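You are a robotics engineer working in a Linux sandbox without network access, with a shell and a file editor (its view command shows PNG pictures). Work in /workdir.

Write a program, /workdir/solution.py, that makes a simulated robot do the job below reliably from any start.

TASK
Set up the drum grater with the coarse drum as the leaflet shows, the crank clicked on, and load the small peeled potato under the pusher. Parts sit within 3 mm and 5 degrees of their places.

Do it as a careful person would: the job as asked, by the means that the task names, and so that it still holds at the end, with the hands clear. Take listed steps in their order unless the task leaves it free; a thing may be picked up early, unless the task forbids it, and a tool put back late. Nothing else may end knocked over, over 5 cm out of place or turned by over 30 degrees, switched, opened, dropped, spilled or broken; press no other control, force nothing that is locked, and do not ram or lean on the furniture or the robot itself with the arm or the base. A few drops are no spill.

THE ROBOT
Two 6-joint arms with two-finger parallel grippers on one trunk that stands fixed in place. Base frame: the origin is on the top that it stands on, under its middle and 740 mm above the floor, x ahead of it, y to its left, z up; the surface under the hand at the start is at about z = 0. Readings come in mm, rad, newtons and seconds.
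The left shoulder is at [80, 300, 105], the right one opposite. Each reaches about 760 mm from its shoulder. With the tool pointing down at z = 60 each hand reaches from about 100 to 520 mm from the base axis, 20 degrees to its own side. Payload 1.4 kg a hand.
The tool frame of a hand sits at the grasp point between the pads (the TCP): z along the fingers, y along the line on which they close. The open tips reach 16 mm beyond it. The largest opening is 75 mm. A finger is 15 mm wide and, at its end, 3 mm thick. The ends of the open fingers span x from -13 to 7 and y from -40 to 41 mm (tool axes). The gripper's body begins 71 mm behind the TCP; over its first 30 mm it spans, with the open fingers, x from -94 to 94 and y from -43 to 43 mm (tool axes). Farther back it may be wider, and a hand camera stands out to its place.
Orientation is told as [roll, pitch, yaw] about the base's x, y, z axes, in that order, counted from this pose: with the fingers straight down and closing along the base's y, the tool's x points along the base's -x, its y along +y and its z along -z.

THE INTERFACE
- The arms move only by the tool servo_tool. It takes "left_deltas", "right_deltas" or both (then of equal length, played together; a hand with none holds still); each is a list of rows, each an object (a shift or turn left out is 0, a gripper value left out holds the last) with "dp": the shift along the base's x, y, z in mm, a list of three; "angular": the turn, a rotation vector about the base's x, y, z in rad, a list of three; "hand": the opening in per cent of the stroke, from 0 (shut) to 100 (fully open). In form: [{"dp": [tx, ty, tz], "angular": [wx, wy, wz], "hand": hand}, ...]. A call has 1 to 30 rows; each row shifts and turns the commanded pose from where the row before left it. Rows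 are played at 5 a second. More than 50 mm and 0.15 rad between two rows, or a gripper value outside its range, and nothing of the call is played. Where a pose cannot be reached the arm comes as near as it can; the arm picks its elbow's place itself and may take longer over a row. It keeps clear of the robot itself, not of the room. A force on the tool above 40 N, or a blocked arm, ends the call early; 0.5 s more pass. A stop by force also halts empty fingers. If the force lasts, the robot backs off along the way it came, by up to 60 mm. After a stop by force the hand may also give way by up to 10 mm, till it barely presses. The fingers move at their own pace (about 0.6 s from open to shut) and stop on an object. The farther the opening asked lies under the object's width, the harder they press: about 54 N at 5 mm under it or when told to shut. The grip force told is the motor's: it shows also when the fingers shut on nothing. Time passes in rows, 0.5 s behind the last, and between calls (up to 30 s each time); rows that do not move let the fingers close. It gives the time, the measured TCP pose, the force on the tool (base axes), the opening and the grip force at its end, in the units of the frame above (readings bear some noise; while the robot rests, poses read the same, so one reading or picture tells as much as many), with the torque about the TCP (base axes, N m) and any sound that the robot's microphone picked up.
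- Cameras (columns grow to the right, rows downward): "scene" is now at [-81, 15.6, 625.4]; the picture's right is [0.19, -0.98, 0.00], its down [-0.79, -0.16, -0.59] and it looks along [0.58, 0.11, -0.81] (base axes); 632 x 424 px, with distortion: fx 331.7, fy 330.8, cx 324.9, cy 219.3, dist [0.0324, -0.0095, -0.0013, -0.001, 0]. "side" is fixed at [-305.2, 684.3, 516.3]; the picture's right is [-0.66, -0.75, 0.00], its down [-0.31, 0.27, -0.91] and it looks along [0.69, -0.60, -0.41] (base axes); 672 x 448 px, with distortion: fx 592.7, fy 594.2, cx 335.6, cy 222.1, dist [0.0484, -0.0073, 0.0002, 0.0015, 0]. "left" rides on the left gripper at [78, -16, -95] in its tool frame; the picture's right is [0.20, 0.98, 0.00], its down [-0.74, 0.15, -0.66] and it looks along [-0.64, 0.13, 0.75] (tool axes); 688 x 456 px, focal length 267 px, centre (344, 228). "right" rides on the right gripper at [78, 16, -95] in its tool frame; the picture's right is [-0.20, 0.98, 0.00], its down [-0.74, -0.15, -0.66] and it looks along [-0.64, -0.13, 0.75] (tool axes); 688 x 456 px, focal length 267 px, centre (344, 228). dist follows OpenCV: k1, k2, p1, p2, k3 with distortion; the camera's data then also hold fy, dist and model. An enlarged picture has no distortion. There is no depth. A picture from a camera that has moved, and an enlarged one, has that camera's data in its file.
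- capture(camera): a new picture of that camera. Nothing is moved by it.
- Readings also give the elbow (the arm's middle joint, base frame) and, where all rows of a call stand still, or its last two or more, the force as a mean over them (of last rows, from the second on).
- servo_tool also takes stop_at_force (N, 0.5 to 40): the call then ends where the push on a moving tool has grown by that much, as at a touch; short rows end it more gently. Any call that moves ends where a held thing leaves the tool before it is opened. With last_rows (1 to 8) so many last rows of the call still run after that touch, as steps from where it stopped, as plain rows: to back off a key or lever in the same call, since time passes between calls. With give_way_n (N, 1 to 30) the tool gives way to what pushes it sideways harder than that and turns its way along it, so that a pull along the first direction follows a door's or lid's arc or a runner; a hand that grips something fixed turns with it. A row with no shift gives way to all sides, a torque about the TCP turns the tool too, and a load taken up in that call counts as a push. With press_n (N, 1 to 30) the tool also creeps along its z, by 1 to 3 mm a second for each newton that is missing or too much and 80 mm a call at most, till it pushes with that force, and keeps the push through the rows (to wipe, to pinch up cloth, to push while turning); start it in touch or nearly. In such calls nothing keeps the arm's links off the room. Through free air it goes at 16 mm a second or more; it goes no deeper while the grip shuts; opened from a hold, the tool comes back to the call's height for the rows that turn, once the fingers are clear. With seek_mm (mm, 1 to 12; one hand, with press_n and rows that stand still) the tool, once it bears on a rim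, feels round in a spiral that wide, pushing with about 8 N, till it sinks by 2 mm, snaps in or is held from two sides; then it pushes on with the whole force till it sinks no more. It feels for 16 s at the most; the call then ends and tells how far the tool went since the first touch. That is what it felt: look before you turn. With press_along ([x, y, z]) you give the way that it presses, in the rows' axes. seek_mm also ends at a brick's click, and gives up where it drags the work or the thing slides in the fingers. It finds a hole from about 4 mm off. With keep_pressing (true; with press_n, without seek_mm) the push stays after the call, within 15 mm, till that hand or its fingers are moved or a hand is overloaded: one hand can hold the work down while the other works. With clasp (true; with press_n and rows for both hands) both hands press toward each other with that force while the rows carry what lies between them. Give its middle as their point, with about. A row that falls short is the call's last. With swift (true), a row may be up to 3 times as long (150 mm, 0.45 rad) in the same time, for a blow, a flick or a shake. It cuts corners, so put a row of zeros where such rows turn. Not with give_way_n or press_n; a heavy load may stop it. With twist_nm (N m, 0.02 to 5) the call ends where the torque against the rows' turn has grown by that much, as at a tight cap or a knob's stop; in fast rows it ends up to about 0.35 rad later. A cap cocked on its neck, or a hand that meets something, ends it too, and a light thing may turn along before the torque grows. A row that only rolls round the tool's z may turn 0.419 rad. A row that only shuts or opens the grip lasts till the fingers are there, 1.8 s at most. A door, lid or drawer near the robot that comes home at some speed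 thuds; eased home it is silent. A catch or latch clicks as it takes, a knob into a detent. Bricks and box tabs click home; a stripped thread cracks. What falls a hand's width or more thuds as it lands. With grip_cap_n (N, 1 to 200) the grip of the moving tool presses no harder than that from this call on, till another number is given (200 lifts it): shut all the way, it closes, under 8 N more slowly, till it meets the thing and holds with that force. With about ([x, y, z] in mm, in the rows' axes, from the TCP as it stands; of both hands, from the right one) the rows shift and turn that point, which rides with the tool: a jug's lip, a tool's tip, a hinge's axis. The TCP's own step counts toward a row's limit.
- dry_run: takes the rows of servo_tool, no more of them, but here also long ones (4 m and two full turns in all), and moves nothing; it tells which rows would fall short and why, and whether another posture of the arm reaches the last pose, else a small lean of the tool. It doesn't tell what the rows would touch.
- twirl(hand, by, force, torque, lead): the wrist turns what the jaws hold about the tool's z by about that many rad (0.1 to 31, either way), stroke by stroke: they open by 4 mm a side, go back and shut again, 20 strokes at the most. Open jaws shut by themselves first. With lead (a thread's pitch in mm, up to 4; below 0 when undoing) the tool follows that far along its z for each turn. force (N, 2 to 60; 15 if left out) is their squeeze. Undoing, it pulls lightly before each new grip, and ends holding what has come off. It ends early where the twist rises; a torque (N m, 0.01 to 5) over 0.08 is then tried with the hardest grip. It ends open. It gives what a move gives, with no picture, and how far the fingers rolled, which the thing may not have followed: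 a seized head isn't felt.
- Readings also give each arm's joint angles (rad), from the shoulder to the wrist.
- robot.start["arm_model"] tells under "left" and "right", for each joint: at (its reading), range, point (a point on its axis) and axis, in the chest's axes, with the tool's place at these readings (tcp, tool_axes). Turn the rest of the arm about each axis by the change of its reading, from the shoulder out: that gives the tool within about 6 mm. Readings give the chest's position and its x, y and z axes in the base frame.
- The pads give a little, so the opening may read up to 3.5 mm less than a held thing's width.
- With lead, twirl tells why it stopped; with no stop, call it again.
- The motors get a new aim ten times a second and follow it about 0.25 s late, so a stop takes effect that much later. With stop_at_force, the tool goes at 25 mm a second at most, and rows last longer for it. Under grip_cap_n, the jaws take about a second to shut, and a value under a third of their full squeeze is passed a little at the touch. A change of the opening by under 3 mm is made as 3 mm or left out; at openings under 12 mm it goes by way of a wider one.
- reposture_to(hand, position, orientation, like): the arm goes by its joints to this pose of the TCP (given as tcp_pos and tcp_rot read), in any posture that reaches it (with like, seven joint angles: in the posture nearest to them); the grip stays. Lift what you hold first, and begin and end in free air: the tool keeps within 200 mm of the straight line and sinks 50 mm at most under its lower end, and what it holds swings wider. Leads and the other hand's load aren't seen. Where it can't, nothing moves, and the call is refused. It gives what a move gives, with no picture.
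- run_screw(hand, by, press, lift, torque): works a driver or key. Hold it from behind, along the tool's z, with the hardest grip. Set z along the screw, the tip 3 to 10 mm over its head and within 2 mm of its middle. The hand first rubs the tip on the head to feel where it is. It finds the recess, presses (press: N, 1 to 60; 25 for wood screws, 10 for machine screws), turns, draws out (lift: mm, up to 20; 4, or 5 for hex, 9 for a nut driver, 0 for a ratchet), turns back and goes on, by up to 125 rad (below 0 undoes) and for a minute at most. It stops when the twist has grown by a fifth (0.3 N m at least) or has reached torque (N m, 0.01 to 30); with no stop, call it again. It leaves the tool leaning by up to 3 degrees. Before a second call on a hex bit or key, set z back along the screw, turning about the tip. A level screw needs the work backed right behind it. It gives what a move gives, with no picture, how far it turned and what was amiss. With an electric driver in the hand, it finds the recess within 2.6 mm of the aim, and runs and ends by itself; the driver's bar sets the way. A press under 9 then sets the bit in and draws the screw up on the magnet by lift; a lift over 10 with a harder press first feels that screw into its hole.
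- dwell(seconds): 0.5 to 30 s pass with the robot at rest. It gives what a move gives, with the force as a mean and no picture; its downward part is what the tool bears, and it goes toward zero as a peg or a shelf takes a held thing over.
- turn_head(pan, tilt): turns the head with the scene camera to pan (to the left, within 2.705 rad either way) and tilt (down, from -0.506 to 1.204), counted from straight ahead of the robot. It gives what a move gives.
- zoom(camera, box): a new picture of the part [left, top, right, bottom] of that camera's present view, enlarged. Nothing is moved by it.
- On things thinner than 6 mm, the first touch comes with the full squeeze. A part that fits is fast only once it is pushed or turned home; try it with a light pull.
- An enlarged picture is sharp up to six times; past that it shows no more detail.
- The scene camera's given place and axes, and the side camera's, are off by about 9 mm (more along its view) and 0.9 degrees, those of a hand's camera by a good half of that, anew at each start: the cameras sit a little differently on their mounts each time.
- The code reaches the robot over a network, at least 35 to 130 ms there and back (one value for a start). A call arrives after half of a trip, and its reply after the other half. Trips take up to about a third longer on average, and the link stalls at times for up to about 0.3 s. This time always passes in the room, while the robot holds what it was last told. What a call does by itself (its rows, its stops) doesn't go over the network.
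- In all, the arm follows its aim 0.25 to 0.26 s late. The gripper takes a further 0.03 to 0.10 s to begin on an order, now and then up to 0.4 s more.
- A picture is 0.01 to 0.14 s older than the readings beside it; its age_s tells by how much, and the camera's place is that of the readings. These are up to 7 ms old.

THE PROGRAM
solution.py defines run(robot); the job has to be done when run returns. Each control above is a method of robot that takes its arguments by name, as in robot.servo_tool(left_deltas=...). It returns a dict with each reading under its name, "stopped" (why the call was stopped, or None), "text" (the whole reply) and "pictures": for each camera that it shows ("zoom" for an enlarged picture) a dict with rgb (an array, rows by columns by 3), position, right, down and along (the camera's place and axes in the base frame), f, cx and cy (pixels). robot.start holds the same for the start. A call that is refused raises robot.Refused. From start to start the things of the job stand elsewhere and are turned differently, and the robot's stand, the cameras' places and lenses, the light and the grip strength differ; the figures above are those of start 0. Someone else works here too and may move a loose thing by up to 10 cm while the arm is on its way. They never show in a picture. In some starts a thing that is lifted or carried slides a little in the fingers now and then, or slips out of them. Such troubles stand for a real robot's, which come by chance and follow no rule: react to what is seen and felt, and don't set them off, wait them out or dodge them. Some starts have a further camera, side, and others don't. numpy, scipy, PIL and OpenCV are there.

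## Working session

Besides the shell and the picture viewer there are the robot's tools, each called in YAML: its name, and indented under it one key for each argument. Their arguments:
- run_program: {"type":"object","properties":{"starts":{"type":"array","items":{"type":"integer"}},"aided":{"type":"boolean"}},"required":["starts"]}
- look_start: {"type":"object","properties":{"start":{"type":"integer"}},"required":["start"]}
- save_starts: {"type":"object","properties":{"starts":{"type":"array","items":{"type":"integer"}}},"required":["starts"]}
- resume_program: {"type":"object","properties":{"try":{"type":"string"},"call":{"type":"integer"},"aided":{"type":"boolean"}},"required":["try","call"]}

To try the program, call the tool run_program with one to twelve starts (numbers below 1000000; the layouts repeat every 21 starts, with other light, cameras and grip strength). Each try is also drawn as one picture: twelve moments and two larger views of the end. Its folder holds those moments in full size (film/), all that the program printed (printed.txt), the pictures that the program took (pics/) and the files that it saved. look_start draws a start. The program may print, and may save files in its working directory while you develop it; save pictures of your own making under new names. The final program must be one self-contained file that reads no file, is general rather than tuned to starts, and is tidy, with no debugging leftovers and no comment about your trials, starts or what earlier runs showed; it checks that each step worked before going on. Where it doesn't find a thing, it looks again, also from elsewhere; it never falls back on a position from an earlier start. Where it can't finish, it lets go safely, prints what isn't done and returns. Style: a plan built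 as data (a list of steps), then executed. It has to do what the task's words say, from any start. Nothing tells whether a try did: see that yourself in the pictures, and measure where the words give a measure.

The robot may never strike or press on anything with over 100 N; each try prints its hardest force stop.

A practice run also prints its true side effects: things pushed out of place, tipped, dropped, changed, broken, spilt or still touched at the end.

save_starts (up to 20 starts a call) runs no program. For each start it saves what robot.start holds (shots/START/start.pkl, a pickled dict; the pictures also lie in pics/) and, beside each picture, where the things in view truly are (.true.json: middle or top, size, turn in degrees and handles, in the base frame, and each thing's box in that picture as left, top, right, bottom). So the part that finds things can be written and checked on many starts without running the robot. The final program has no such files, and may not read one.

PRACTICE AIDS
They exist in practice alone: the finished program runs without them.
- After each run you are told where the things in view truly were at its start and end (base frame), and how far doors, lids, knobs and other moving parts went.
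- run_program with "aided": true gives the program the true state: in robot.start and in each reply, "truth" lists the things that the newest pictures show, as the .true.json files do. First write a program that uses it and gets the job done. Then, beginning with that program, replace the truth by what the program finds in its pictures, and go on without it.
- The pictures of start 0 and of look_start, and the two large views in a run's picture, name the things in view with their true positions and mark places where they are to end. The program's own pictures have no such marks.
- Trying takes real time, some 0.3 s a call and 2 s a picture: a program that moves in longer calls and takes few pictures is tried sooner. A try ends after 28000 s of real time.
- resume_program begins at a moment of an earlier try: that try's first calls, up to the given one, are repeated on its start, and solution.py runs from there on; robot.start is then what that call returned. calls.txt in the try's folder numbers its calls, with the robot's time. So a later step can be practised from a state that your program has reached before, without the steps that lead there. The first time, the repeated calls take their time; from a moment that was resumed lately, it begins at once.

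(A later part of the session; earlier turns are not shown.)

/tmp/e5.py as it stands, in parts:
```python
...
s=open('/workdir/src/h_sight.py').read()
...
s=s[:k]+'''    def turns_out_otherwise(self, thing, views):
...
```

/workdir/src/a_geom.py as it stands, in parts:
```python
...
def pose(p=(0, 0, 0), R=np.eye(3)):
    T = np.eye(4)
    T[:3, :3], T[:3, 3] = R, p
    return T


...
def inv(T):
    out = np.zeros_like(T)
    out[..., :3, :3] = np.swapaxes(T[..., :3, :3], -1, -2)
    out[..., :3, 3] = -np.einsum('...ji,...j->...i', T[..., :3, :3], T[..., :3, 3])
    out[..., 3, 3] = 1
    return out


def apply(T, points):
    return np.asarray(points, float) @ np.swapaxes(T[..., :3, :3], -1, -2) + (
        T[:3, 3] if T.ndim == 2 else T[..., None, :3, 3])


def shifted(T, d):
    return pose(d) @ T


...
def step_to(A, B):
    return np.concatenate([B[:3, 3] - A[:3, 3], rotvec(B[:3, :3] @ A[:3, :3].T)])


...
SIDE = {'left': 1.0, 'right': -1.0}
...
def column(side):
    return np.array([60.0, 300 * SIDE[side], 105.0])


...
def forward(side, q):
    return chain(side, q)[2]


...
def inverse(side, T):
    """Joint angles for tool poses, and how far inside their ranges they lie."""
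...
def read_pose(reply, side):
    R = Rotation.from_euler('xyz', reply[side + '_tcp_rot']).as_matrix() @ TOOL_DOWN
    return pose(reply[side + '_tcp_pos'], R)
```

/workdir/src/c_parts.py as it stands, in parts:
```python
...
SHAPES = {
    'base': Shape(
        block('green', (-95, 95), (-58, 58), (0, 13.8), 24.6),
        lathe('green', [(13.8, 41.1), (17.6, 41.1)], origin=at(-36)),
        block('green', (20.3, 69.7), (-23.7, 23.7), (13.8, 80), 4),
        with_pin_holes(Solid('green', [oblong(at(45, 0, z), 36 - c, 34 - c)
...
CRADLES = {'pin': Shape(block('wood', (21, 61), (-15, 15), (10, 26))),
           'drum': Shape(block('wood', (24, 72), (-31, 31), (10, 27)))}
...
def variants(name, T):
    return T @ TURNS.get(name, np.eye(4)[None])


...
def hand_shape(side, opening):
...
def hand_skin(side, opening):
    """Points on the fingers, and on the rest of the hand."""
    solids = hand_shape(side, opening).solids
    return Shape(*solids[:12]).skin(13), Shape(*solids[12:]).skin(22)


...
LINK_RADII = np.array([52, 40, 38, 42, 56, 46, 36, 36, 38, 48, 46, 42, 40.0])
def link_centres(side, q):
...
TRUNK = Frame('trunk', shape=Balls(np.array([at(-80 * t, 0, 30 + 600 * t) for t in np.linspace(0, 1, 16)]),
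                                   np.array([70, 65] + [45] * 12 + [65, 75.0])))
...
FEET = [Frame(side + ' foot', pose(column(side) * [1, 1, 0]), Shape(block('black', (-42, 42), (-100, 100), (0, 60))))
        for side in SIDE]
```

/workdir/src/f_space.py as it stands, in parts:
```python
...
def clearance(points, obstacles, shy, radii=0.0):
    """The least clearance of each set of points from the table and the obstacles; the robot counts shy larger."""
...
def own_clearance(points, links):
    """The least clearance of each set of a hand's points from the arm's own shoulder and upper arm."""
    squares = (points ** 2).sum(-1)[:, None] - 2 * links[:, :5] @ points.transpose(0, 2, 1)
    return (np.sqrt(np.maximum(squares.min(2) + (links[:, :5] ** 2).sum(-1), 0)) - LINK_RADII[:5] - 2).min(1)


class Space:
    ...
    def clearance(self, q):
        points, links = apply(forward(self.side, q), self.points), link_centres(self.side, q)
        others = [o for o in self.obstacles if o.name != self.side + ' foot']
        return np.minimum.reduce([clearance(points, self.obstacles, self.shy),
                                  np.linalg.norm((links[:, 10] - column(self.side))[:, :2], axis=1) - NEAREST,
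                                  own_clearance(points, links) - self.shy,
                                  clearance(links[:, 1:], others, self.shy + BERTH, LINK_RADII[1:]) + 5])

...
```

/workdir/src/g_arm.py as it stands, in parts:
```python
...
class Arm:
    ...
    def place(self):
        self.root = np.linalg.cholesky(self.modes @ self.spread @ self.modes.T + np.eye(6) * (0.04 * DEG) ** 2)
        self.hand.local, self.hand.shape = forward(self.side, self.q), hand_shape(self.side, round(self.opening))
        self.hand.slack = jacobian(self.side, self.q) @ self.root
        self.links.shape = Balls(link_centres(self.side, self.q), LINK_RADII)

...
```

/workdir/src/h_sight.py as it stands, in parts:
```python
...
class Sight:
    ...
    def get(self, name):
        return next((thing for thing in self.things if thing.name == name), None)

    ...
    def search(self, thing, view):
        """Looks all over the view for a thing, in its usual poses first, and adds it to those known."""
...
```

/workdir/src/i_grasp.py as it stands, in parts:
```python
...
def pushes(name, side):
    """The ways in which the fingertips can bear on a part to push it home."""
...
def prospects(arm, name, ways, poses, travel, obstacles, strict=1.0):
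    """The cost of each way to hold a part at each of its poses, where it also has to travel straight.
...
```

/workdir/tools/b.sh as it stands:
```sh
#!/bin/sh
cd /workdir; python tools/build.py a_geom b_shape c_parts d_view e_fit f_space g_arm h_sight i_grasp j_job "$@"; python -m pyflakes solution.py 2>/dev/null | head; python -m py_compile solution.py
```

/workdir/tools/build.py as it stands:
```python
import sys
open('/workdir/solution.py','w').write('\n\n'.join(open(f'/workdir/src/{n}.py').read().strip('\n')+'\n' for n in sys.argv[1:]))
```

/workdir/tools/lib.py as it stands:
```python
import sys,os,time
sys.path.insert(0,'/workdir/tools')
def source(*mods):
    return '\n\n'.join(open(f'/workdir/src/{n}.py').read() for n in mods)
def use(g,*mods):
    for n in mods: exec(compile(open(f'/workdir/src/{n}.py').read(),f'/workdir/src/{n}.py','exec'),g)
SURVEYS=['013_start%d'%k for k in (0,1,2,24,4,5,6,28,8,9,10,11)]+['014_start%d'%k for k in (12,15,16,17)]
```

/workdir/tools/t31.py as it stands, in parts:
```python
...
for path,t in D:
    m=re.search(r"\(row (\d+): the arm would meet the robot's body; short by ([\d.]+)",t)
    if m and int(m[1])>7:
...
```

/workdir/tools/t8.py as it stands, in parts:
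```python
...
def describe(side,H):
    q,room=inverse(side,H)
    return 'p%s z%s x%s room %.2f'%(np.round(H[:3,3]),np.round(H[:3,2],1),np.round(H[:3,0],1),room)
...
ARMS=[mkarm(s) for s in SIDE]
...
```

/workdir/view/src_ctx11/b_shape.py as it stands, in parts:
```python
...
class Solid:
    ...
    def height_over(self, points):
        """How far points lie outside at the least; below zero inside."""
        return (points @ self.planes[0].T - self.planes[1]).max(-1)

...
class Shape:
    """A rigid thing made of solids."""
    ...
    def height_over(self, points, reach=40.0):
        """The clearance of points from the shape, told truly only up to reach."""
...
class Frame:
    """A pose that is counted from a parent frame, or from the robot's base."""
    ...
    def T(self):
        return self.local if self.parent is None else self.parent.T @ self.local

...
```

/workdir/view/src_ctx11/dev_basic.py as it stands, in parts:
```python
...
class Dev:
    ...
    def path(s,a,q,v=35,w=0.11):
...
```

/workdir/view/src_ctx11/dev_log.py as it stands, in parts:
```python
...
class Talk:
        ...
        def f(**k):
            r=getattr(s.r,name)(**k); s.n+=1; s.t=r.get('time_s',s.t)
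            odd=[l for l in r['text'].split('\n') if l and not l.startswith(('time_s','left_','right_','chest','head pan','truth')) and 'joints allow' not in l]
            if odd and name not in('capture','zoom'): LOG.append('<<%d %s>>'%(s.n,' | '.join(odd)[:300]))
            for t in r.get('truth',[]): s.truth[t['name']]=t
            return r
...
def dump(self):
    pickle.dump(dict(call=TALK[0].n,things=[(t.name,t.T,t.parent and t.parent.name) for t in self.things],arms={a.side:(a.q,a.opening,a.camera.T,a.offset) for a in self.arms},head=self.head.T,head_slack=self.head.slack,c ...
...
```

View /workdir/view/a.jpg

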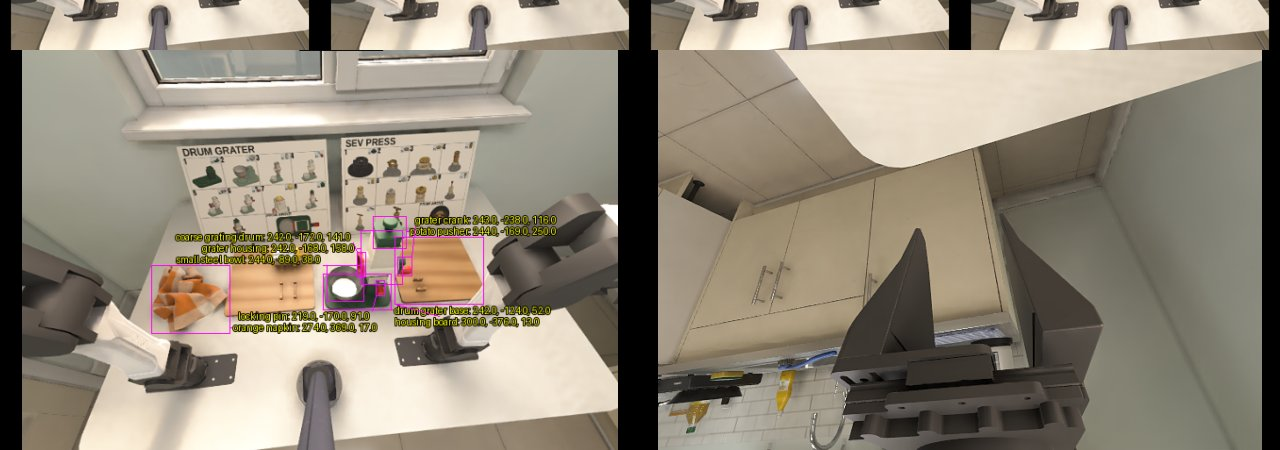

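```bash
cd /workdir/tools; cat > t38.py <<'E'
from t8 import *
def load(run,n):
    st=pickle.load(open('/workdir/runs/%s/state%03d.pkl'%(run,n),'rb'))
    th=[Frame(k,T,SHAPES[k]) for k,T,p in st['things']]
    return th,[TRUNK,*FEET]+[Frame('cradle',T,CRADLES[k]) for k,T in st['cradles'].items()],st
if __name__=='__main__':
  for run,n in (('035_start64',45),):
    th,fixed,st=load(run,n); get=lambda k:[t for t in th if t.name==k][0]
    for dx in (0,15,30,45,60):
        for k in ('base','housing','pin','bowl'): get(k).local=shifted(get(k).local,(15 if dx else 0)*X)
        pin=get('pin'); way=get('housing').T[:3,1]
        for arm in ARMS:
            arm.opening=0; arm.place()
            obs=[t for t in th if t is not pin]+fixed
            ways=pushes('pin',arm.side); P=variants('pin',pin.T)
            c=prospects(arm,'pin',ways,P,18*way,obs)
            if not np.isfinite(c.min()): print(dx,arm.side,'none'); continue
            i,k=np.unravel_index(c.argmin(),c.shape); H=P[i]@ways[k].local@pose(-40*Z); q=inverse(arm.side,H)[0]
            pts=apply(H,np.vstack(hand_skin(arm.side,0))); L=link_centres(arm.side,q)
            print(dx,arm.side,np.isfinite(c).sum(),'%.1f'%c.min(),describe(arm.side,H),np.round(q,2),'own %.0f'%own_clearance(pts[None],L[None])[0],'feet %.0f trunk %.0f'%(clearance(pts,FEET,0),clearance(pts,[TRUNK],0)),'links-trunk %.0f'%clearance(L[1:],[TRUNK],0,LINK_RADII[1:]),'col %.0f'%np.linalg.norm((L[10]-column(arm.side))[:2]))
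E
OMP_NUM_THREADS=1 python t38.py; grep -h "robot's body" ../runs/0[23]*/log.txt | grep -c TROUBLE; grep -l "robot's body" ../runs/0[23]*/log.txt
```

```text
0 left none
0 right 10 4.5 p[ 145. -181.  129.] z[ 0.6  0.3 -0.7] x[ 0.6 -0.8  0.2] room 0.23 [ 1.95 -0.71  2.47  1.28 -0.72 -0.41] own 22 feet 45 trunk 45 links-trunk 40 col 107
15 left 1 5.6 p[ 169. -151.  134.] z[ 0.4 -0.3 -0.9] x[0.9 0.5 0.2] room 0.61 [-1.56  0.45  1.39  0.92  0.4   1.23] own 202 feet 45 trunk 45 links-trunk 27 col 415
15 right 13 4.4 p[ 160. -181.  129.] z[ 0.6  0.3 -0.7] x[ 0.6 -0.8  0.2] room 0.21 [ 1.81 -0.78  2.49  1.21 -0.7  -0.59] own 27 feet 45 trunk 45 links-trunk 45 col 102
30 left 6 3.9 p[ 172. -152.  124.] z[ 0.7 -0.3 -0.7] x[-0.3  0.7 -0.6] room 0.63 [-1.55  0.54  1.28  0.91  0.76 -0.41] own 201 feet 45 trunk 30 links-trunk 29 col 438
30 right 16 4.0 p[ 172. -182.  126.] z[ 0.6  0.3 -0.7] x[ 0.5 -0.9  0. ] room 0.20 [ 1.75 -0.83  2.55  1.1  -0.78 -0.48] own 20 feet 45 trunk 45 links-trunk 45 col 101
45 left 25 3.4 p[ 182. -157.  119.] z[ 0.8 -0.2 -0.6] x[-0.5  0.4 -0.8] room 0.52 [-1.54  0.55  1.3   0.89  0.88 -0.77] own 204 feet 45 trunk 42 links-trunk 31 col 439
45 right 30 2.8 p[ 177. -172.  112.] z[ 0.9  0.1 -0.4] x[-0.5  0.2 -0.9] room 0.24 [ 1.67 -0.66  2.53  1.29 -1.1   1.78] own 26 feet 34 trunk 45 links-trunk 42 col 109
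60 left 56 3.1 p[ 201. -153.  122.] z[ 0.7 -0.3 -0.6] x[-0.1  0.9 -0.5] room 0.61 [-1.51  0.58  1.26  0.86  0.79 -0.13] own 192 feet 45 trunk 45 links-trunk 39 col 449
60 right 59 2.7 p[ 192. -168.  113.] z[ 0.9 -0.  -0.5] x[-0.5  0.  -0.9] room 0.30 [ 1.54 -0.56  2.48  1.18 -1.1   1.52] own 43 feet 35 trunk 45 links-trunk 40 col 134
20
../runs/023_start2/log.txt
../runs/026_start2/log.txt
../runs/028_start1/log.txt
../runs/028_start2/log.txt
../runs/031_start16/log.txt
../runs/034_start0/log.txt
../runs/035_start64/log.txt
```

```bash
cd /workdir; cat src/dev_e11.py src/dev_r2.py; ls runs/032_start16 | head; ls -t tools/*.py | head -8
```

```text
import pickle
def run(robot):
    rng=np.random.default_rng(0); out=[]
    side='right'; H0=read_pose(robot.start,side)
    while len(out)<420:
        a=rng.uniform(-1.3,1.3); r=rng.uniform(70,210); lean=rng.uniform(0,0.75); d=rng.uniform(0,7)
        R=rot(lean*at(math.cos(d),math.sin(d)))@rot(rng.uniform(0,7)*Z)@TOOL_DOWN
        out_=at(math.cos(a),math.sin(a))
        H=pose(column(side)*(1,1,0)+r*out_+at(z=rng.uniform(18,70)),R)
        path=np.array([shifted(H,k*6*out_) for k in range(20,-1,-1)])
        q,room=inverse(side,path)
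        if room.min()<0.08: continue
        own=own_clearance(apply(path,np.vstack(hand_skin(side,75))),link_centres(side,q))
        if own[0]<30 or own[-1]>12: continue
        q0=inverse(side,H0)[0]; pre=forward(side,np.linspace(q0,q[0],8))
        poses=[*pre,*path[1:]]
        rows=[{'dp':s[:3].tolist(),'angular':s[3:].tolist()} for s in (step_to(A,B) for A,B in zip(poses,poses[1:]))]
        try: t=robot.dry_run(right_deltas=rows)['text']
        except Exception as e: t='REFUSED '+str(e)
        out.append((path,t))
    pickle.dump(out,open('dry.pkl','wb'))
    for p,t in out[:4]: print(t[:500])
def snap(job,*cams):
    for c in cams: job.body.robot.capture(camera=c)
def run(robot):
    TALK[0]=robot=Talk(robot)
    try:
        job=Job(robot); job.unfold()
        say('mounts')
        restore(job,'/workdir/runs/020_start0/state052.pkl'); S=job.sight
        say([(t.name,t.parent and t.parent.name, np.round(miss(t),2) if t.parent else '') for t in S.things])
        arm=job.fetch('crank'); drum=S['drum']; crank=S['crank']
        backer=job.bear_on(drum,['left']); say('travel',job.push(backer,drum,3))
        job.insert(arm,backer)
        say('heard',job.body.heard)
        job.body.play({arm:[arm.q],backer:[backer.q]},{backer:wrench_at(backer.hand.T,drum.centre,3*drum.T[:3,0])})
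        job.check_hold(arm,S['housing']); say('crank',np.round(step_to(SEATS['crank'].local,inv(S['housing'].T)@crank.T)*[1,1,1,57,57,57],1))
        job.let_go(arm,S['housing'])
        for k in range(2):
            job.body.robot.zoom(camera='scene',box=[270,130,420,230]); snap(job,'right'); job.body.robot.dwell(seconds=2)
        job.stop_pushing(backer,drum)
        job.park(arm,backer)
        job.body.robot.zoom(camera='scene',box=[270,130,420,230])
    except Exception:
        say(traceback.format_exc()); print(traceback.format_exc()[-600:])
    say('end')
calls.txt
dry.pkl
film
film.png
pics
printed.txt
solution.py
tools/t38.py
tools/t37.py
tools/final.py
tools/t36.py
tools/ss.py
tools/t35.py
tools/t34.py
tools/t8.py
```

```bash
cd /workdir; cat > src/dev_e12.py <<'E'
import pickle
def run(robot):
    rng=np.random.default_rng(0); out=[]
    side='right'; r=robot.servo_tool(right_deltas=[{'hand':0,'dp':[0,0,30]},{},{},{}]); H0=read_pose(r,side); q0=inverse(side,H0)[0]
    skin=np.vstack(hand_skin(side,0))
    def feats(q):
        P=apply(forward(side,q),skin); L=link_centres(side,q)
        return own_clearance(P,L),clearance(P,FEET,0),np.minimum(clearance(P,[TRUNK],0),clearance(L[:,1:],[TRUNK],0,LINK_RADII[1:])+10)
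    while len(out)<400:
        q=rng.uniform((0.3,-1.3,2.0,0.2,-1.3,-2),(2.3,0.1,3.0,1.5,1.3,2))
        if len(out)==0: q=np.array([1.95,-0.85,2.62,1.3,-0.72,-0.41])
        a=q+rng.uniform((-0.3,0.1,-0.7,-0.5,-0.3,-0.3),(0.1,0.5,-0.2,0.1,0.3,0.3))
        Q=np.linspace(a,q,21); path=forward(side,Q)
        if inverse(side,path)[1].min()<0.06: continue
        own,feet,trunk=feats(Q)
        if own[0]<55 or own[-1]>10 or feet.min()<25 or trunk.min()<35: continue
        pre=forward(side,np.linspace(q0,Q[0],9))
        if min(f.min() for f in feats(np.linspace(q0,Q[0],20)))<20: continue
        poses=[*pre,*path[1:]]
        rows=[{'dp':s[:3].tolist(),'angular':s[3:].tolist()} for s in (step_to(A,B) for A,B in zip(poses,poses[1:]))]
        try: t=robot.dry_run(right_deltas=rows)['text']
        except Exception as e: t='REFUSED '+str(e)
        out.append((Q,t))
    pickle.dump(out,open('dry.pkl','wb'))
    print(out[1][1][:400])
E
tools/b.sh dev_e12
```

```text
(no output)
```

run_program:
  starts: [16]
  aided: true

```text
start 16: the program ran to its end; ended at 75 s after 401 calls; force stops 0; side effects: none; picture: runs/036_start16/film.png
truly, at the start (base frame, mm): drum grater base middle [268.0, -128.0, 52.0], turned -90.0 degrees; small steel bowl middle [337.0, 193.0, 35.0], turned -90.0 degrees; grater housing middle [388.0, -185.0, 78.0], turned -63.0 degrees; locking pin middle [237.0, -315.0, 31.0], turned -87.0 degrees; coarse grating drum middle [234.0, 64.0, 41.0], turned 90.0 degrees; small peeled potato middle [221.0, 182.0, 31.0], turned 32.0 degrees; potato pusher middle [405.0, -282.0, 47.0], turned 6.0 degrees; grater crank middle [254.0, -438.0, 21.0], turned 0.0 degrees; sev press leaflet middle [557.0, -323.0, 133.0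], turned -90.0 degrees; housing board middle [308.0, -380.0, 13.0], turned -90.0 degrees; orange napkin middle [274.0, 369.0, 17.0], its own corners [[375.0, 437.0, 1.0], [328.0, 362.0, 1.0], [208.0, 282.0, 1.0], [163.0, 383.0, 1.0]], 28% lying open; drum grater leaflet middle [544.0, 161.0, 133.0], turned -91.0 degrees; drum board middle [289.0, 122.0, 12.0], turned -90.0 degrees; fine grating drum middle [339.0, 64.0, 41.0], turned 90.0 degrees
truly, at the end (base frame, mm): drum grater base middle [268.0, -128.0, 52.0], turned -90.0 degrees; small steel bowl middle [337.0, 193.0, 35.0], turned -90.0 degrees; grater housing middle [388.0, -185.0, 78.0], turned -63.0 degrees; locking pin middle [237.0, -315.0, 31.0], turned -87.0 degrees; coarse grating drum middle [234.0, 64.0, 41.0], turned 90.0 degrees; small peeled potato middle [221.0, 182.0, 31.0], turned 32.0 degrees; potato pusher middle [405.0, -282.0, 47.0], turned 6.0 degrees; grater crank middle [254.0, -438.0, 21.0], turned 0.0 degrees; sev press leaflet middle [557.0, -323.0, 133.0], turned -90.0 degrees; orange napkin middle [274.0, 369.0, 17.0], its own corners [[375.0, 437.0, 1.0], [328.0, 362.0, 1.0], [208.0, 282.0, 1.0], [163.0, 383.0, 1.0]], 28% lying open; housing board middle [308.0, -380.0, 13.0], turned -90.0 degrees; drum grater leaflet middle [544.0, 161.0, 133.0], turned -91.0 degrees; drum board middle [289.0, 122.0, 12.0], turned -90.0 degrees; fine grating drum middle [339.0, 64.0, 41.0], turned 90.0 degrees
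every row is in reach
```

```bash
cd /workdir/tools; cat > t39.py <<'E'
from t8 import *
import re
D=pickle.load(open('/workdir/runs/036_start16/dry.pkl','rb')); side='right'
print(D[0][1][:300]); print(collections.Counter(re.sub(r'[\d.]+','#',t)[:90] for Q,t in D).most_common(5))
sol=hand_shape(side,0).solids
groups=[hand_skin(side,0)[0]]+[Shape(s).skin(12) for s in sol[12:]]
rows=[]
for Q,t in D:
    m=re.search(r"row (\d+): the arm would meet",t); k=int(m.group(1))-8 if m else None
    own=own_clearance(apply(forward(side,Q),np.vstack(hand_skin(side,0))),link_centres(side,Q))
    if k is None: rows.append((None,own.min())); continue
    if k<1: rows.append(('pre',0)); continue
    q=(Q[k]+Q[k-1])/2; L=link_centres(side,q); H=forward(side,q)
    d=np.array([(cdist(apply(H,g),L[:5])-LINK_RADII[:5]).min(0) for g in groups]); i,j=np.unravel_index(d.argmin(),d.shape)
    rows.append(((i,j),(own[k]+own[k-1])/2))
by=collections.defaultdict(list)
for a,b in rows: by[a].append(b)
for a in sorted(by,key=str): print(a,len(by[a]),np.round(np.percentile(by[a],[0,25,50,75,100])))
E
OMP_NUM_THREADS=1 python t39.py
```

```text
every row is in reach
[('every row is in reach', 244), ("right hand would fall short: row # (row #: the arm would meet the robot's body; short by #", 45), ("right hand would fall short: row #, # (row #: the arm would meet the robot's body; short b", 25), ("right hand would fall short: row #, #, #, # (row #: the arm would meet the robot's body; s", 20), ("right hand would fall short: row #, #, # (row #: the arm would meet the robot's body; shor", 18)]
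(np.int64(3), np.int64(0)) 17 [-16. -12.  -9.  -7.  -2.]
(np.int64(5), np.int64(0)) 102 [-25. -16. -11.  -6.   3.]
(np.int64(5), np.int64(1)) 34 [-17. -11.  -5.   0.   9.]
(np.int64(5), np.int64(2)) 2 [-2. -1. -1. -0.  0.]
(np.int64(6), np.int64(0)) 1 [8. 8. 8. 8. 8.]
None 244 [-19.  -3.   2.   6.  10.]
```

```bash
cd /workdir; cat > src/dev_e13.py <<'E'
import pickle
def run(robot):
    s=robot.start; out={}
    for side in SIDE:
        q=inverse(side,read_pose(s,side))[0]; print(side,np.round(q,3).tolist(),s[side+'_opening'],s.get(side+'_joint angles'))
    q=inverse('right',read_pose(s,'right'))[0]; H=forward('right',q)
    for j in range(6):
        line=''
        for sg in (-1,1):
            P=forward('right',q+np.outer(np.arange(9)*0.02*sg,np.eye(6)[j]))
            rows=[{'dp':d[:3].tolist(),'angular':d[3:].tolist()} for d in (step_to(A,B) for A,B in zip(P,P[1:]))]
            m=re.search(r'row (\d+): (.{0,30})',robot.dry_run(right_deltas=rows)['text']); line+=' %+d:%s'%(sg,m.groups() if m else 'ok')
        print('q%d'%(j+1),line)
E
tools/b.sh dev_e13
```

```text
(no output)
```

resume_program:
  try: "035_start64"
  call: 395
  aided: true

```text
start 64: the program ran to its end; ended at 546 s after 12 calls; force stops 0; side effects: none; picture: runs/037_start64/film.png
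truly, at the start (base frame, mm): drum grater base middle [211.0, -136.0, 52.0], turned -21.0 degrees; small steel bowl middle [356.0, 196.0, 35.0], turned -90.0 degrees; grater housing middle [375.0, -324.0, 88.0], turned -76.0 degrees; locking pin middle [231.0, -310.0, 31.0], turned -88.0 degrees; coarse grating drum middle [253.0, 66.0, 41.0], turned 90.0 degrees; small peeled potato middle [173.0, 69.0, 23.0], turned -172.0 degrees; potato pusher middle [354.0, -474.0, 47.0], turned -118.0 degrees; grater crank middle [244.0, -433.0, 21.0], turned -2.0 degrees; orange napkin middle [274.0, 369.0, 17.0], its own corners [[375.0, 437.0, 1.0], [328.0, 362.0, 1.0], [208.0, 280.0, 1.0], [163.0, 383.0, 1.0]], 28% lying open; drum grater leaflet middle [549.0, 140.0, 133.0], turned -89.0 degrees; drum board middle [308.0, 124.0, 12.0], turned -90.0 degrees; fine grating drum middle [358.0, 66.0, 41.0], turned 90.0 degrees; housing board middle [300.0, -376.0, 13.0], turned -92.0 degrees
truly, at the end (base frame, mm): drum grater base middle [242.0, -124.0, 52.0], turned -91.0 degrees; small steel bowl middle [244.0, -88.0, 38.0], turned -111.0 degrees; grater housing middle [242.0, -168.0, 158.0], turned -91.0 degrees; locking pin middle [220.0, -169.0, 91.0], turned -83.0 degrees; coarse grating drum middle [253.0, 66.0, 41.0], turned 90.0 degrees; small peeled potato middle [173.0, 69.0, 23.0], turned -172.0 degrees; potato pusher middle [354.0, -474.0, 47.0], turned -118.0 degrees; grater crank middle [244.0, -433.0, 21.0], turned -2.0 degrees; housing board middle [300.0, -376.0, 13.0], turned -92.0 degrees; fine grating drum middle [358.0, 66.0, 41.0], turned 90.0 degrees; drum board middle [308.0, 124.0, 12.0], turned -90.0 degrees; orange napkin middle [274.0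, 369.0, 17.0], its own corners [[375.0, 437.0, 1.0], [328.0, 362.0, 1.0], [208.0, 280.0, 1.0], [163.0, 383.0, 1.0]], 28% lying open; sev press leaflet middle [557.0, -323.0, 133.0], turned -90.0 degrees
left [1.656, -0.086, 1.531, 1.313, -0.033, 0.052] 37.7 [-1.656, -0.086, 0.0, 1.531, 1.314, 1.538, -0.052]
right [2.027, -0.7, 2.406, 1.321, -0.704, -0.168] 0.0 [2.025, -0.7, 0.0, 2.407, 1.321, 2.274, -0.169]
q1  -1:ok +1:('3', "the arm would meet the robot's")
q2  -1:ok +1:ok
q3  -1:ok +1:('1', "the arm would meet the robot's")
q4  -1:ok +1:('2', "the arm would meet the robot's")
q5  -1:ok +1:('2', "the arm would meet the robot's")
q6  -1:ok +1:ok
```

```bash
cd /workdir/tools; cat > t40.py <<'E'
from t8 import *
side='right'; q=np.array([2.027,-0.7,2.406,1.321,-0.704,-0.168]); sol=hand_shape(side,0).solids
groups=[hand_skin(side,0)[0]]+[Shape(s).skin(8) for s in sol[12:]]
def feats(q):
    H=forward(side,q); L=link_centres(side,q); out={}
    for i,g in enumerate(groups):
        P=apply(H,g); out['g%d foot'%i]=FEET[1].shape.height_over(apply(inv(FEET[1].T),P),200).min(); out['g%d trunk'%i]=TRUNK.shape.height_over(P,200).min(); out['g%d own'%i]=(cdist(P,L[:5])-LINK_RADII[:5]).min()
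    for k in range(5,13): out['L%d trunk'%k]=TRUNK.shape.height_over(L[k:k+1],300)[0]-LINK_RADII[k]
    return out
f=feats(q); H=forward(side,q); print(np.round(H,2)); print(np.round(link_centres(side,q)).tolist())
for k,v in sorted(f.items(),key=lambda kv:kv[1])[:9]:
    print(k,'%.0f'%v,np.round([(feats(q+0.02*e)[k]-v) for e in np.eye(6)],1))
for i,g in enumerate(groups): P=apply(H,g); print(i,np.round(P.min(0)),np.round(P.max(0)))
E
OMP_NUM_THREADS=1 python t40.py
```

```text
[[ 5.5000e-01 -6.3000e-01  5.4000e-01  1.2638e+02]
 [-8.3000e-01 -4.1000e-01  3.6000e-01 -1.7820e+02]
 [-1.0000e-02 -6.5000e-01 -7.6000e-01  1.3363e+02]
 [ 0.0000e+00  0.0000e+00  0.0000e+00  1.0000e+00]]
[[51.0, -282.0, 105.0], [71.0, -323.0, 160.0], [89.0, -358.0, 206.0], [106.0, -394.0, 252.0], [126.0, -435.0, 307.0], [123.0, -429.0, 360.0], [93.0, -368.0, 353.0], [69.0, -319.0, 347.0], [43.0, -266.0, 340.0], [16.0, -210.0, 333.0], [12.0, -202.0, 260.0], [-10.0, -157.0, 266.0], [-25.0, -126.0, 270.0]]
g5 own -3 [-0.  -0.  -1.5 -2.  -0.4 -0.8]
g6 own 21 [-0.   0.  -2.8 -0.3 -1.  -2.1]
g3 own 25 [ 0.   0.  -4.7 -1.3 -1.2 -0.4]
g1 own 31 [ 0.   0.  -4.  -1.1 -1.7 -0.7]
g0 own 41 [ 0.   0.  -4.1 -1.1 -1.7 -0.7]
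L12 trunk 41 [ 1.6 -2.9  1.   1.2  0.   0. ]
g0 foot 61 [ 0 -1 -4  1 -2 -1]
g7 own 65 [ 0.   0.  -5.  -1.8 -0.8  0. ]
g2 own 66 [ 0.   0.  -4.8 -2.5 -1.2  0.2]
0 [  43. -217.  122.] [ 136. -137.  196.]
1 [  37. -230.  157.] [ 114. -148.  207.]
2 [  20. -187.  162.] [  94. -112.  213.]
3 [  -4. -235.  158.] [ 118. -108.  233.]
4 [   0. -171.  193.] [  48. -128.  237.]
5 [  83. -324.  184.] [ 130. -281.  226.]
6 [  35. -300.  205.] [ 108. -207.  231.]
7 [ -18. -232.  184.] [  77. -148.  286.]
```

```bash
cd /workdir/tools; cat >> t40.py <<'E'
print('----')
for q in (q,np.array([1.95,-0.71,2.47,1.28,-0.72,-0.41])):
    print(own_clearance(apply(forward(side,q),np.vstack(hand_skin(side,0)))[None],link_centres(side,q)[None]),feats(q)['g5 own'])
P=hand_skin(side,0)[1]; print(len(P),np.round(P[P[:,0]>70]).tolist())
import re
D=pickle.load(open('/workdir/runs/036_start16/dry.pkl','rb')); fine=np.vstack(groups); B=[]; N=[]
def seg(P,L):
    t=np.linspace(0,1,17); C=L[0]+t[:,None]*(L[4]-L[0]); d=cdist(P,C); i,j=np.unravel_index((d-np.interp(t,[0,.27,.5,.73,1],LINK_RADII[:5])).argmin(),d.shape); return d[i,j]-np.interp(t[j],[0,.27,.5,.73,1],LINK_RADII[:5]),t[j]
for Q,t in D:
    m=re.search(r"row (\d+): the arm would meet",t); k=int(m.group(1))-8 if m else None
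    if k: qq=(Q[k]+Q[k-1])/2; B.append(seg(apply(forward(side,qq),fine),link_centres(side,qq)))
B=np.array(B)
for t in np.unique(B[:,1]): print(t,(B[:,1]==t).sum(),np.round(np.percentile(B[B[:,1]==t,0],[0,50,100])))
print(seg(apply(forward(side,[2.027,-0.7,2.406,1.321,-0.704,-0.168]),fine),link_centres(side,np.array([2.027,-0.7,2.406,1.321,-0.704,-0.168]))))
E
OMP_NUM_THREADS=1 python t40.py | sed -n '/----/,$p'; python - <<'E'
import pickle,numpy as np
st=pickle.load(open('/workdir/runs/035_start64/state045.pkl','rb')); print(np.round(st['arms']['right'][3],3))
E
```

```text
----
[0.16677204] -3.1565340345319015
[21.32002076] 18.438365630789043
135 [[104.0, 34.0, -96.0], [87.0, 2.0, -124.0], [79.0, 34.0, -124.0], [104.0, 2.0, -96.0], [79.0, 13.0, -96.0], [104.0, 23.0, -124.0], [79.0, 34.0, -96.0], [104.0, 2.0, -115.0], [79.0, 2.0, -112.0], [104.0, 34.0, -115.0], [79.0, 20.0, -121.0], [87.0, 2.0, -96.0]]
0.0 77 [-22. -12.  -0.]
0.0625 29 [-22.  -8.   2.]
0.125 23 [-16.  -9.   7.]
0.1875 9 [-15.  -5.   4.]
0.25 9 [-14. -10.   2.]
0.3125 4 [-15. -14. -12.]
0.375 3 [-13. -12.  -6.]
0.4375 1 [-10. -10. -10.]
0.5 1 [-2. -2. -2.]
(np.float64(-9.197626042213852), np.float64(0.4375))
[ 0.02  -0.023 -0.002  0.041 -0.047 -0.038]
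```

```bash
cd /workdir; for r in runs/028_* runs/029_* runs/030_* runs/033_* runs/035_*; do [ -f $r/log.txt ] && echo -n "$(basename $r | cut -c10-):$(grep -o "bas\[[^]]*\]" $r/log.txt | tail -1 | cut -c5-12) "; done; echo; ls view/things_*; cd tools; OMP_NUM_THREADS=1 timeout 560 python t8.py 1,2 260 290 320 2>&1 | cut -c1-200 | tail -12
```

```text
1:242,-126 2:245,23,5 4:339,31,5 8:251,-138 47:256,-127 52:331,28,5 54:256,-138 6:281,-124 60:248,-130 45:237,-127 49:279,-138 51:310,32,5 53:323,29,5 57:248,-129 41:311,-143 55:329,35,5 56:335,39,5 58:269,-128 59:244,32,5 61:294,25,5 63:272,32,5 64:243,-124 65:242,21,5 
view/things_0.pkl
view/things_1.pkl
view/things_10.pkl
view/things_11.pkl
view/things_12.pkl
view/things_15.pkl
view/things_16.pkl
view/things_17.pkl
view/things_2.pkl
view/things_24.pkl
view/things_28.pkl
view/things_4.pkl
view/things_5.pkl
view/things_6.pkl
view/things_8.pkl
view/things_9.pkl
1 260.0 -126 bow l1.3/1.3 hou l1.6/4.2 pin r3.1 pass12.6/5.1 dru l2.9/3.2 cra r4.6/4.9 pot r2.8/3.6 pus r1.9/5.3
1 290.0 -126 bow l1.3/1.3 hou r1.3/4.4 pin r3.1 pass10.4/3.3 dru l2.9/3.0 cra r4.6/4.8 pot r2.8/3.5 pus r1.9/5.0
1 320.0 -126 bow l1.3/1.3 hou r1.3/4.4 pin r3.1 pass9.7/2.6 dru l2.9/2.7 cra r4.6/4.7 pot r2.8/3.3 pus r1.9/4.9
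2 260.0 22 bow l1.4/1.4 hou l1.4/4.3 pin l3.4 pass13.2/6.2 dru l5.3/4.4 cra r3.9/4.5 pot l5.3/3.2 pus r1.8/4.7
2 290.0 22 bow l1.4/1.4 hou l1.4/4.4 pin r2.9 pass12.7/5.7 dru l5.0/4.4 cra r3.9/4.4 pot l5.3/3.1 pus r1.8/4.7
2 320.0 22 bow l1.4/1.3 hou l1.3/4.3 pin r2.8 pass10.0/3.0 dru l5.0/4.2 cra r3.9/4.5 pot l3.9/4.3 pus r1.8/4.7
peak MB 162 cpu 90
```

```bash
cd /workdir; ls; ls src tools; wc -l src/*.py; cat tools/full.sh tools/b.sh
```

```text
__pycache__
pics
runs
shots
solution.py
src
start0
tools
view
src:
a_geom.py
b_shape.py
c_parts.py
d_view.py
dev_basic.py
dev_d2.py
dev_drop.py
dev_e1.py
dev_e10.py
dev_e11.py
dev_e12.py
dev_e13.py
dev_e2.py
dev_e3.py
dev_e4.py
dev_e5.py
dev_e6.py
dev_e7.py
dev_e8.py
dev_e9.py
dev_log.py
dev_r1.py
dev_r2.py
dev_run.py
dev_truth.py
e_fit.py
f_space.py
g_arm.py
h_sight.py
i_grasp.py
j_job.py
k_plan.py
kin0.py

tools:
b.sh
ba.py
build.py
crop.py
data.py
dims.py
ed.py
final.py
fing.json
fing.py
fing_new.json
full.sh
kerr.py
l.sh
lib.py
log.sh
mont.py
par.json
par_new.json
rl.py
rl2.py
rl3.py
rl4.py
show.py
ss.py
stats.py
t1.py
t10.py
t11.py
t12.py
t13.py
t14.py
t15.py
t16.py
t17.py
t18.py
t19.py
t2.py
t20.py
t21.py
t22.py
t23.py
t24.py
t25.py
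t26.py
t27.py
t28.py
t29.py
t3.py
t30.py
t31.py
t32.py
t33.py
t34.py
t35.py
t36.py
t37.py
t38.py
t39.py
t4.py
t40.py
t5.py
t6.py
t7.py
t8.py
t9.py
tips.py
tri.py
v1.py
   172 src/a_geom.py
   206 src/b_shape.py
   251 src/c_parts.py
   172 src/d_view.py
    66 src/dev_basic.py
    50 src/dev_d2.py
    26 src/dev_drop.py
    16 src/dev_e1.py
    27 src/dev_e10.py
    22 src/dev_e11.py
    25 src/dev_e12.py
    13 src/dev_e13.py
    24 src/dev_e2.py
    54 src/dev_e3.py
    35 src/dev_e4.py
    37 src/dev_e5.py
    24 src/dev_e6.py
    30 src/dev_e7.py
    27 src/dev_e8.py
    35 src/dev_e9.py
   106 src/dev_log.py
    11 src/dev_r1.py
    24 src/dev_r2.py
     7 src/dev_run.py
    18 src/dev_truth.py
   204 src/e_fit.py
   104 src/f_space.py
   296 src/g_arm.py
   470 src/h_sight.py
   285 src/i_grasp.py
   593 src/j_job.py
    42 src/k_plan.py
    23 src/kin0.py
  3495 total
#!/bin/sh
/workdir/tools/b.sh dev_log k_plan dev_run
#!/bin/sh
cd /workdir; python tools/build.py a_geom b_shape c_parts d_view e_fit f_space g_arm h_sight i_grasp j_job "$@"; python -m pyflakes solution.py 2>/dev/null | head; python -m py_compile solution.py
```

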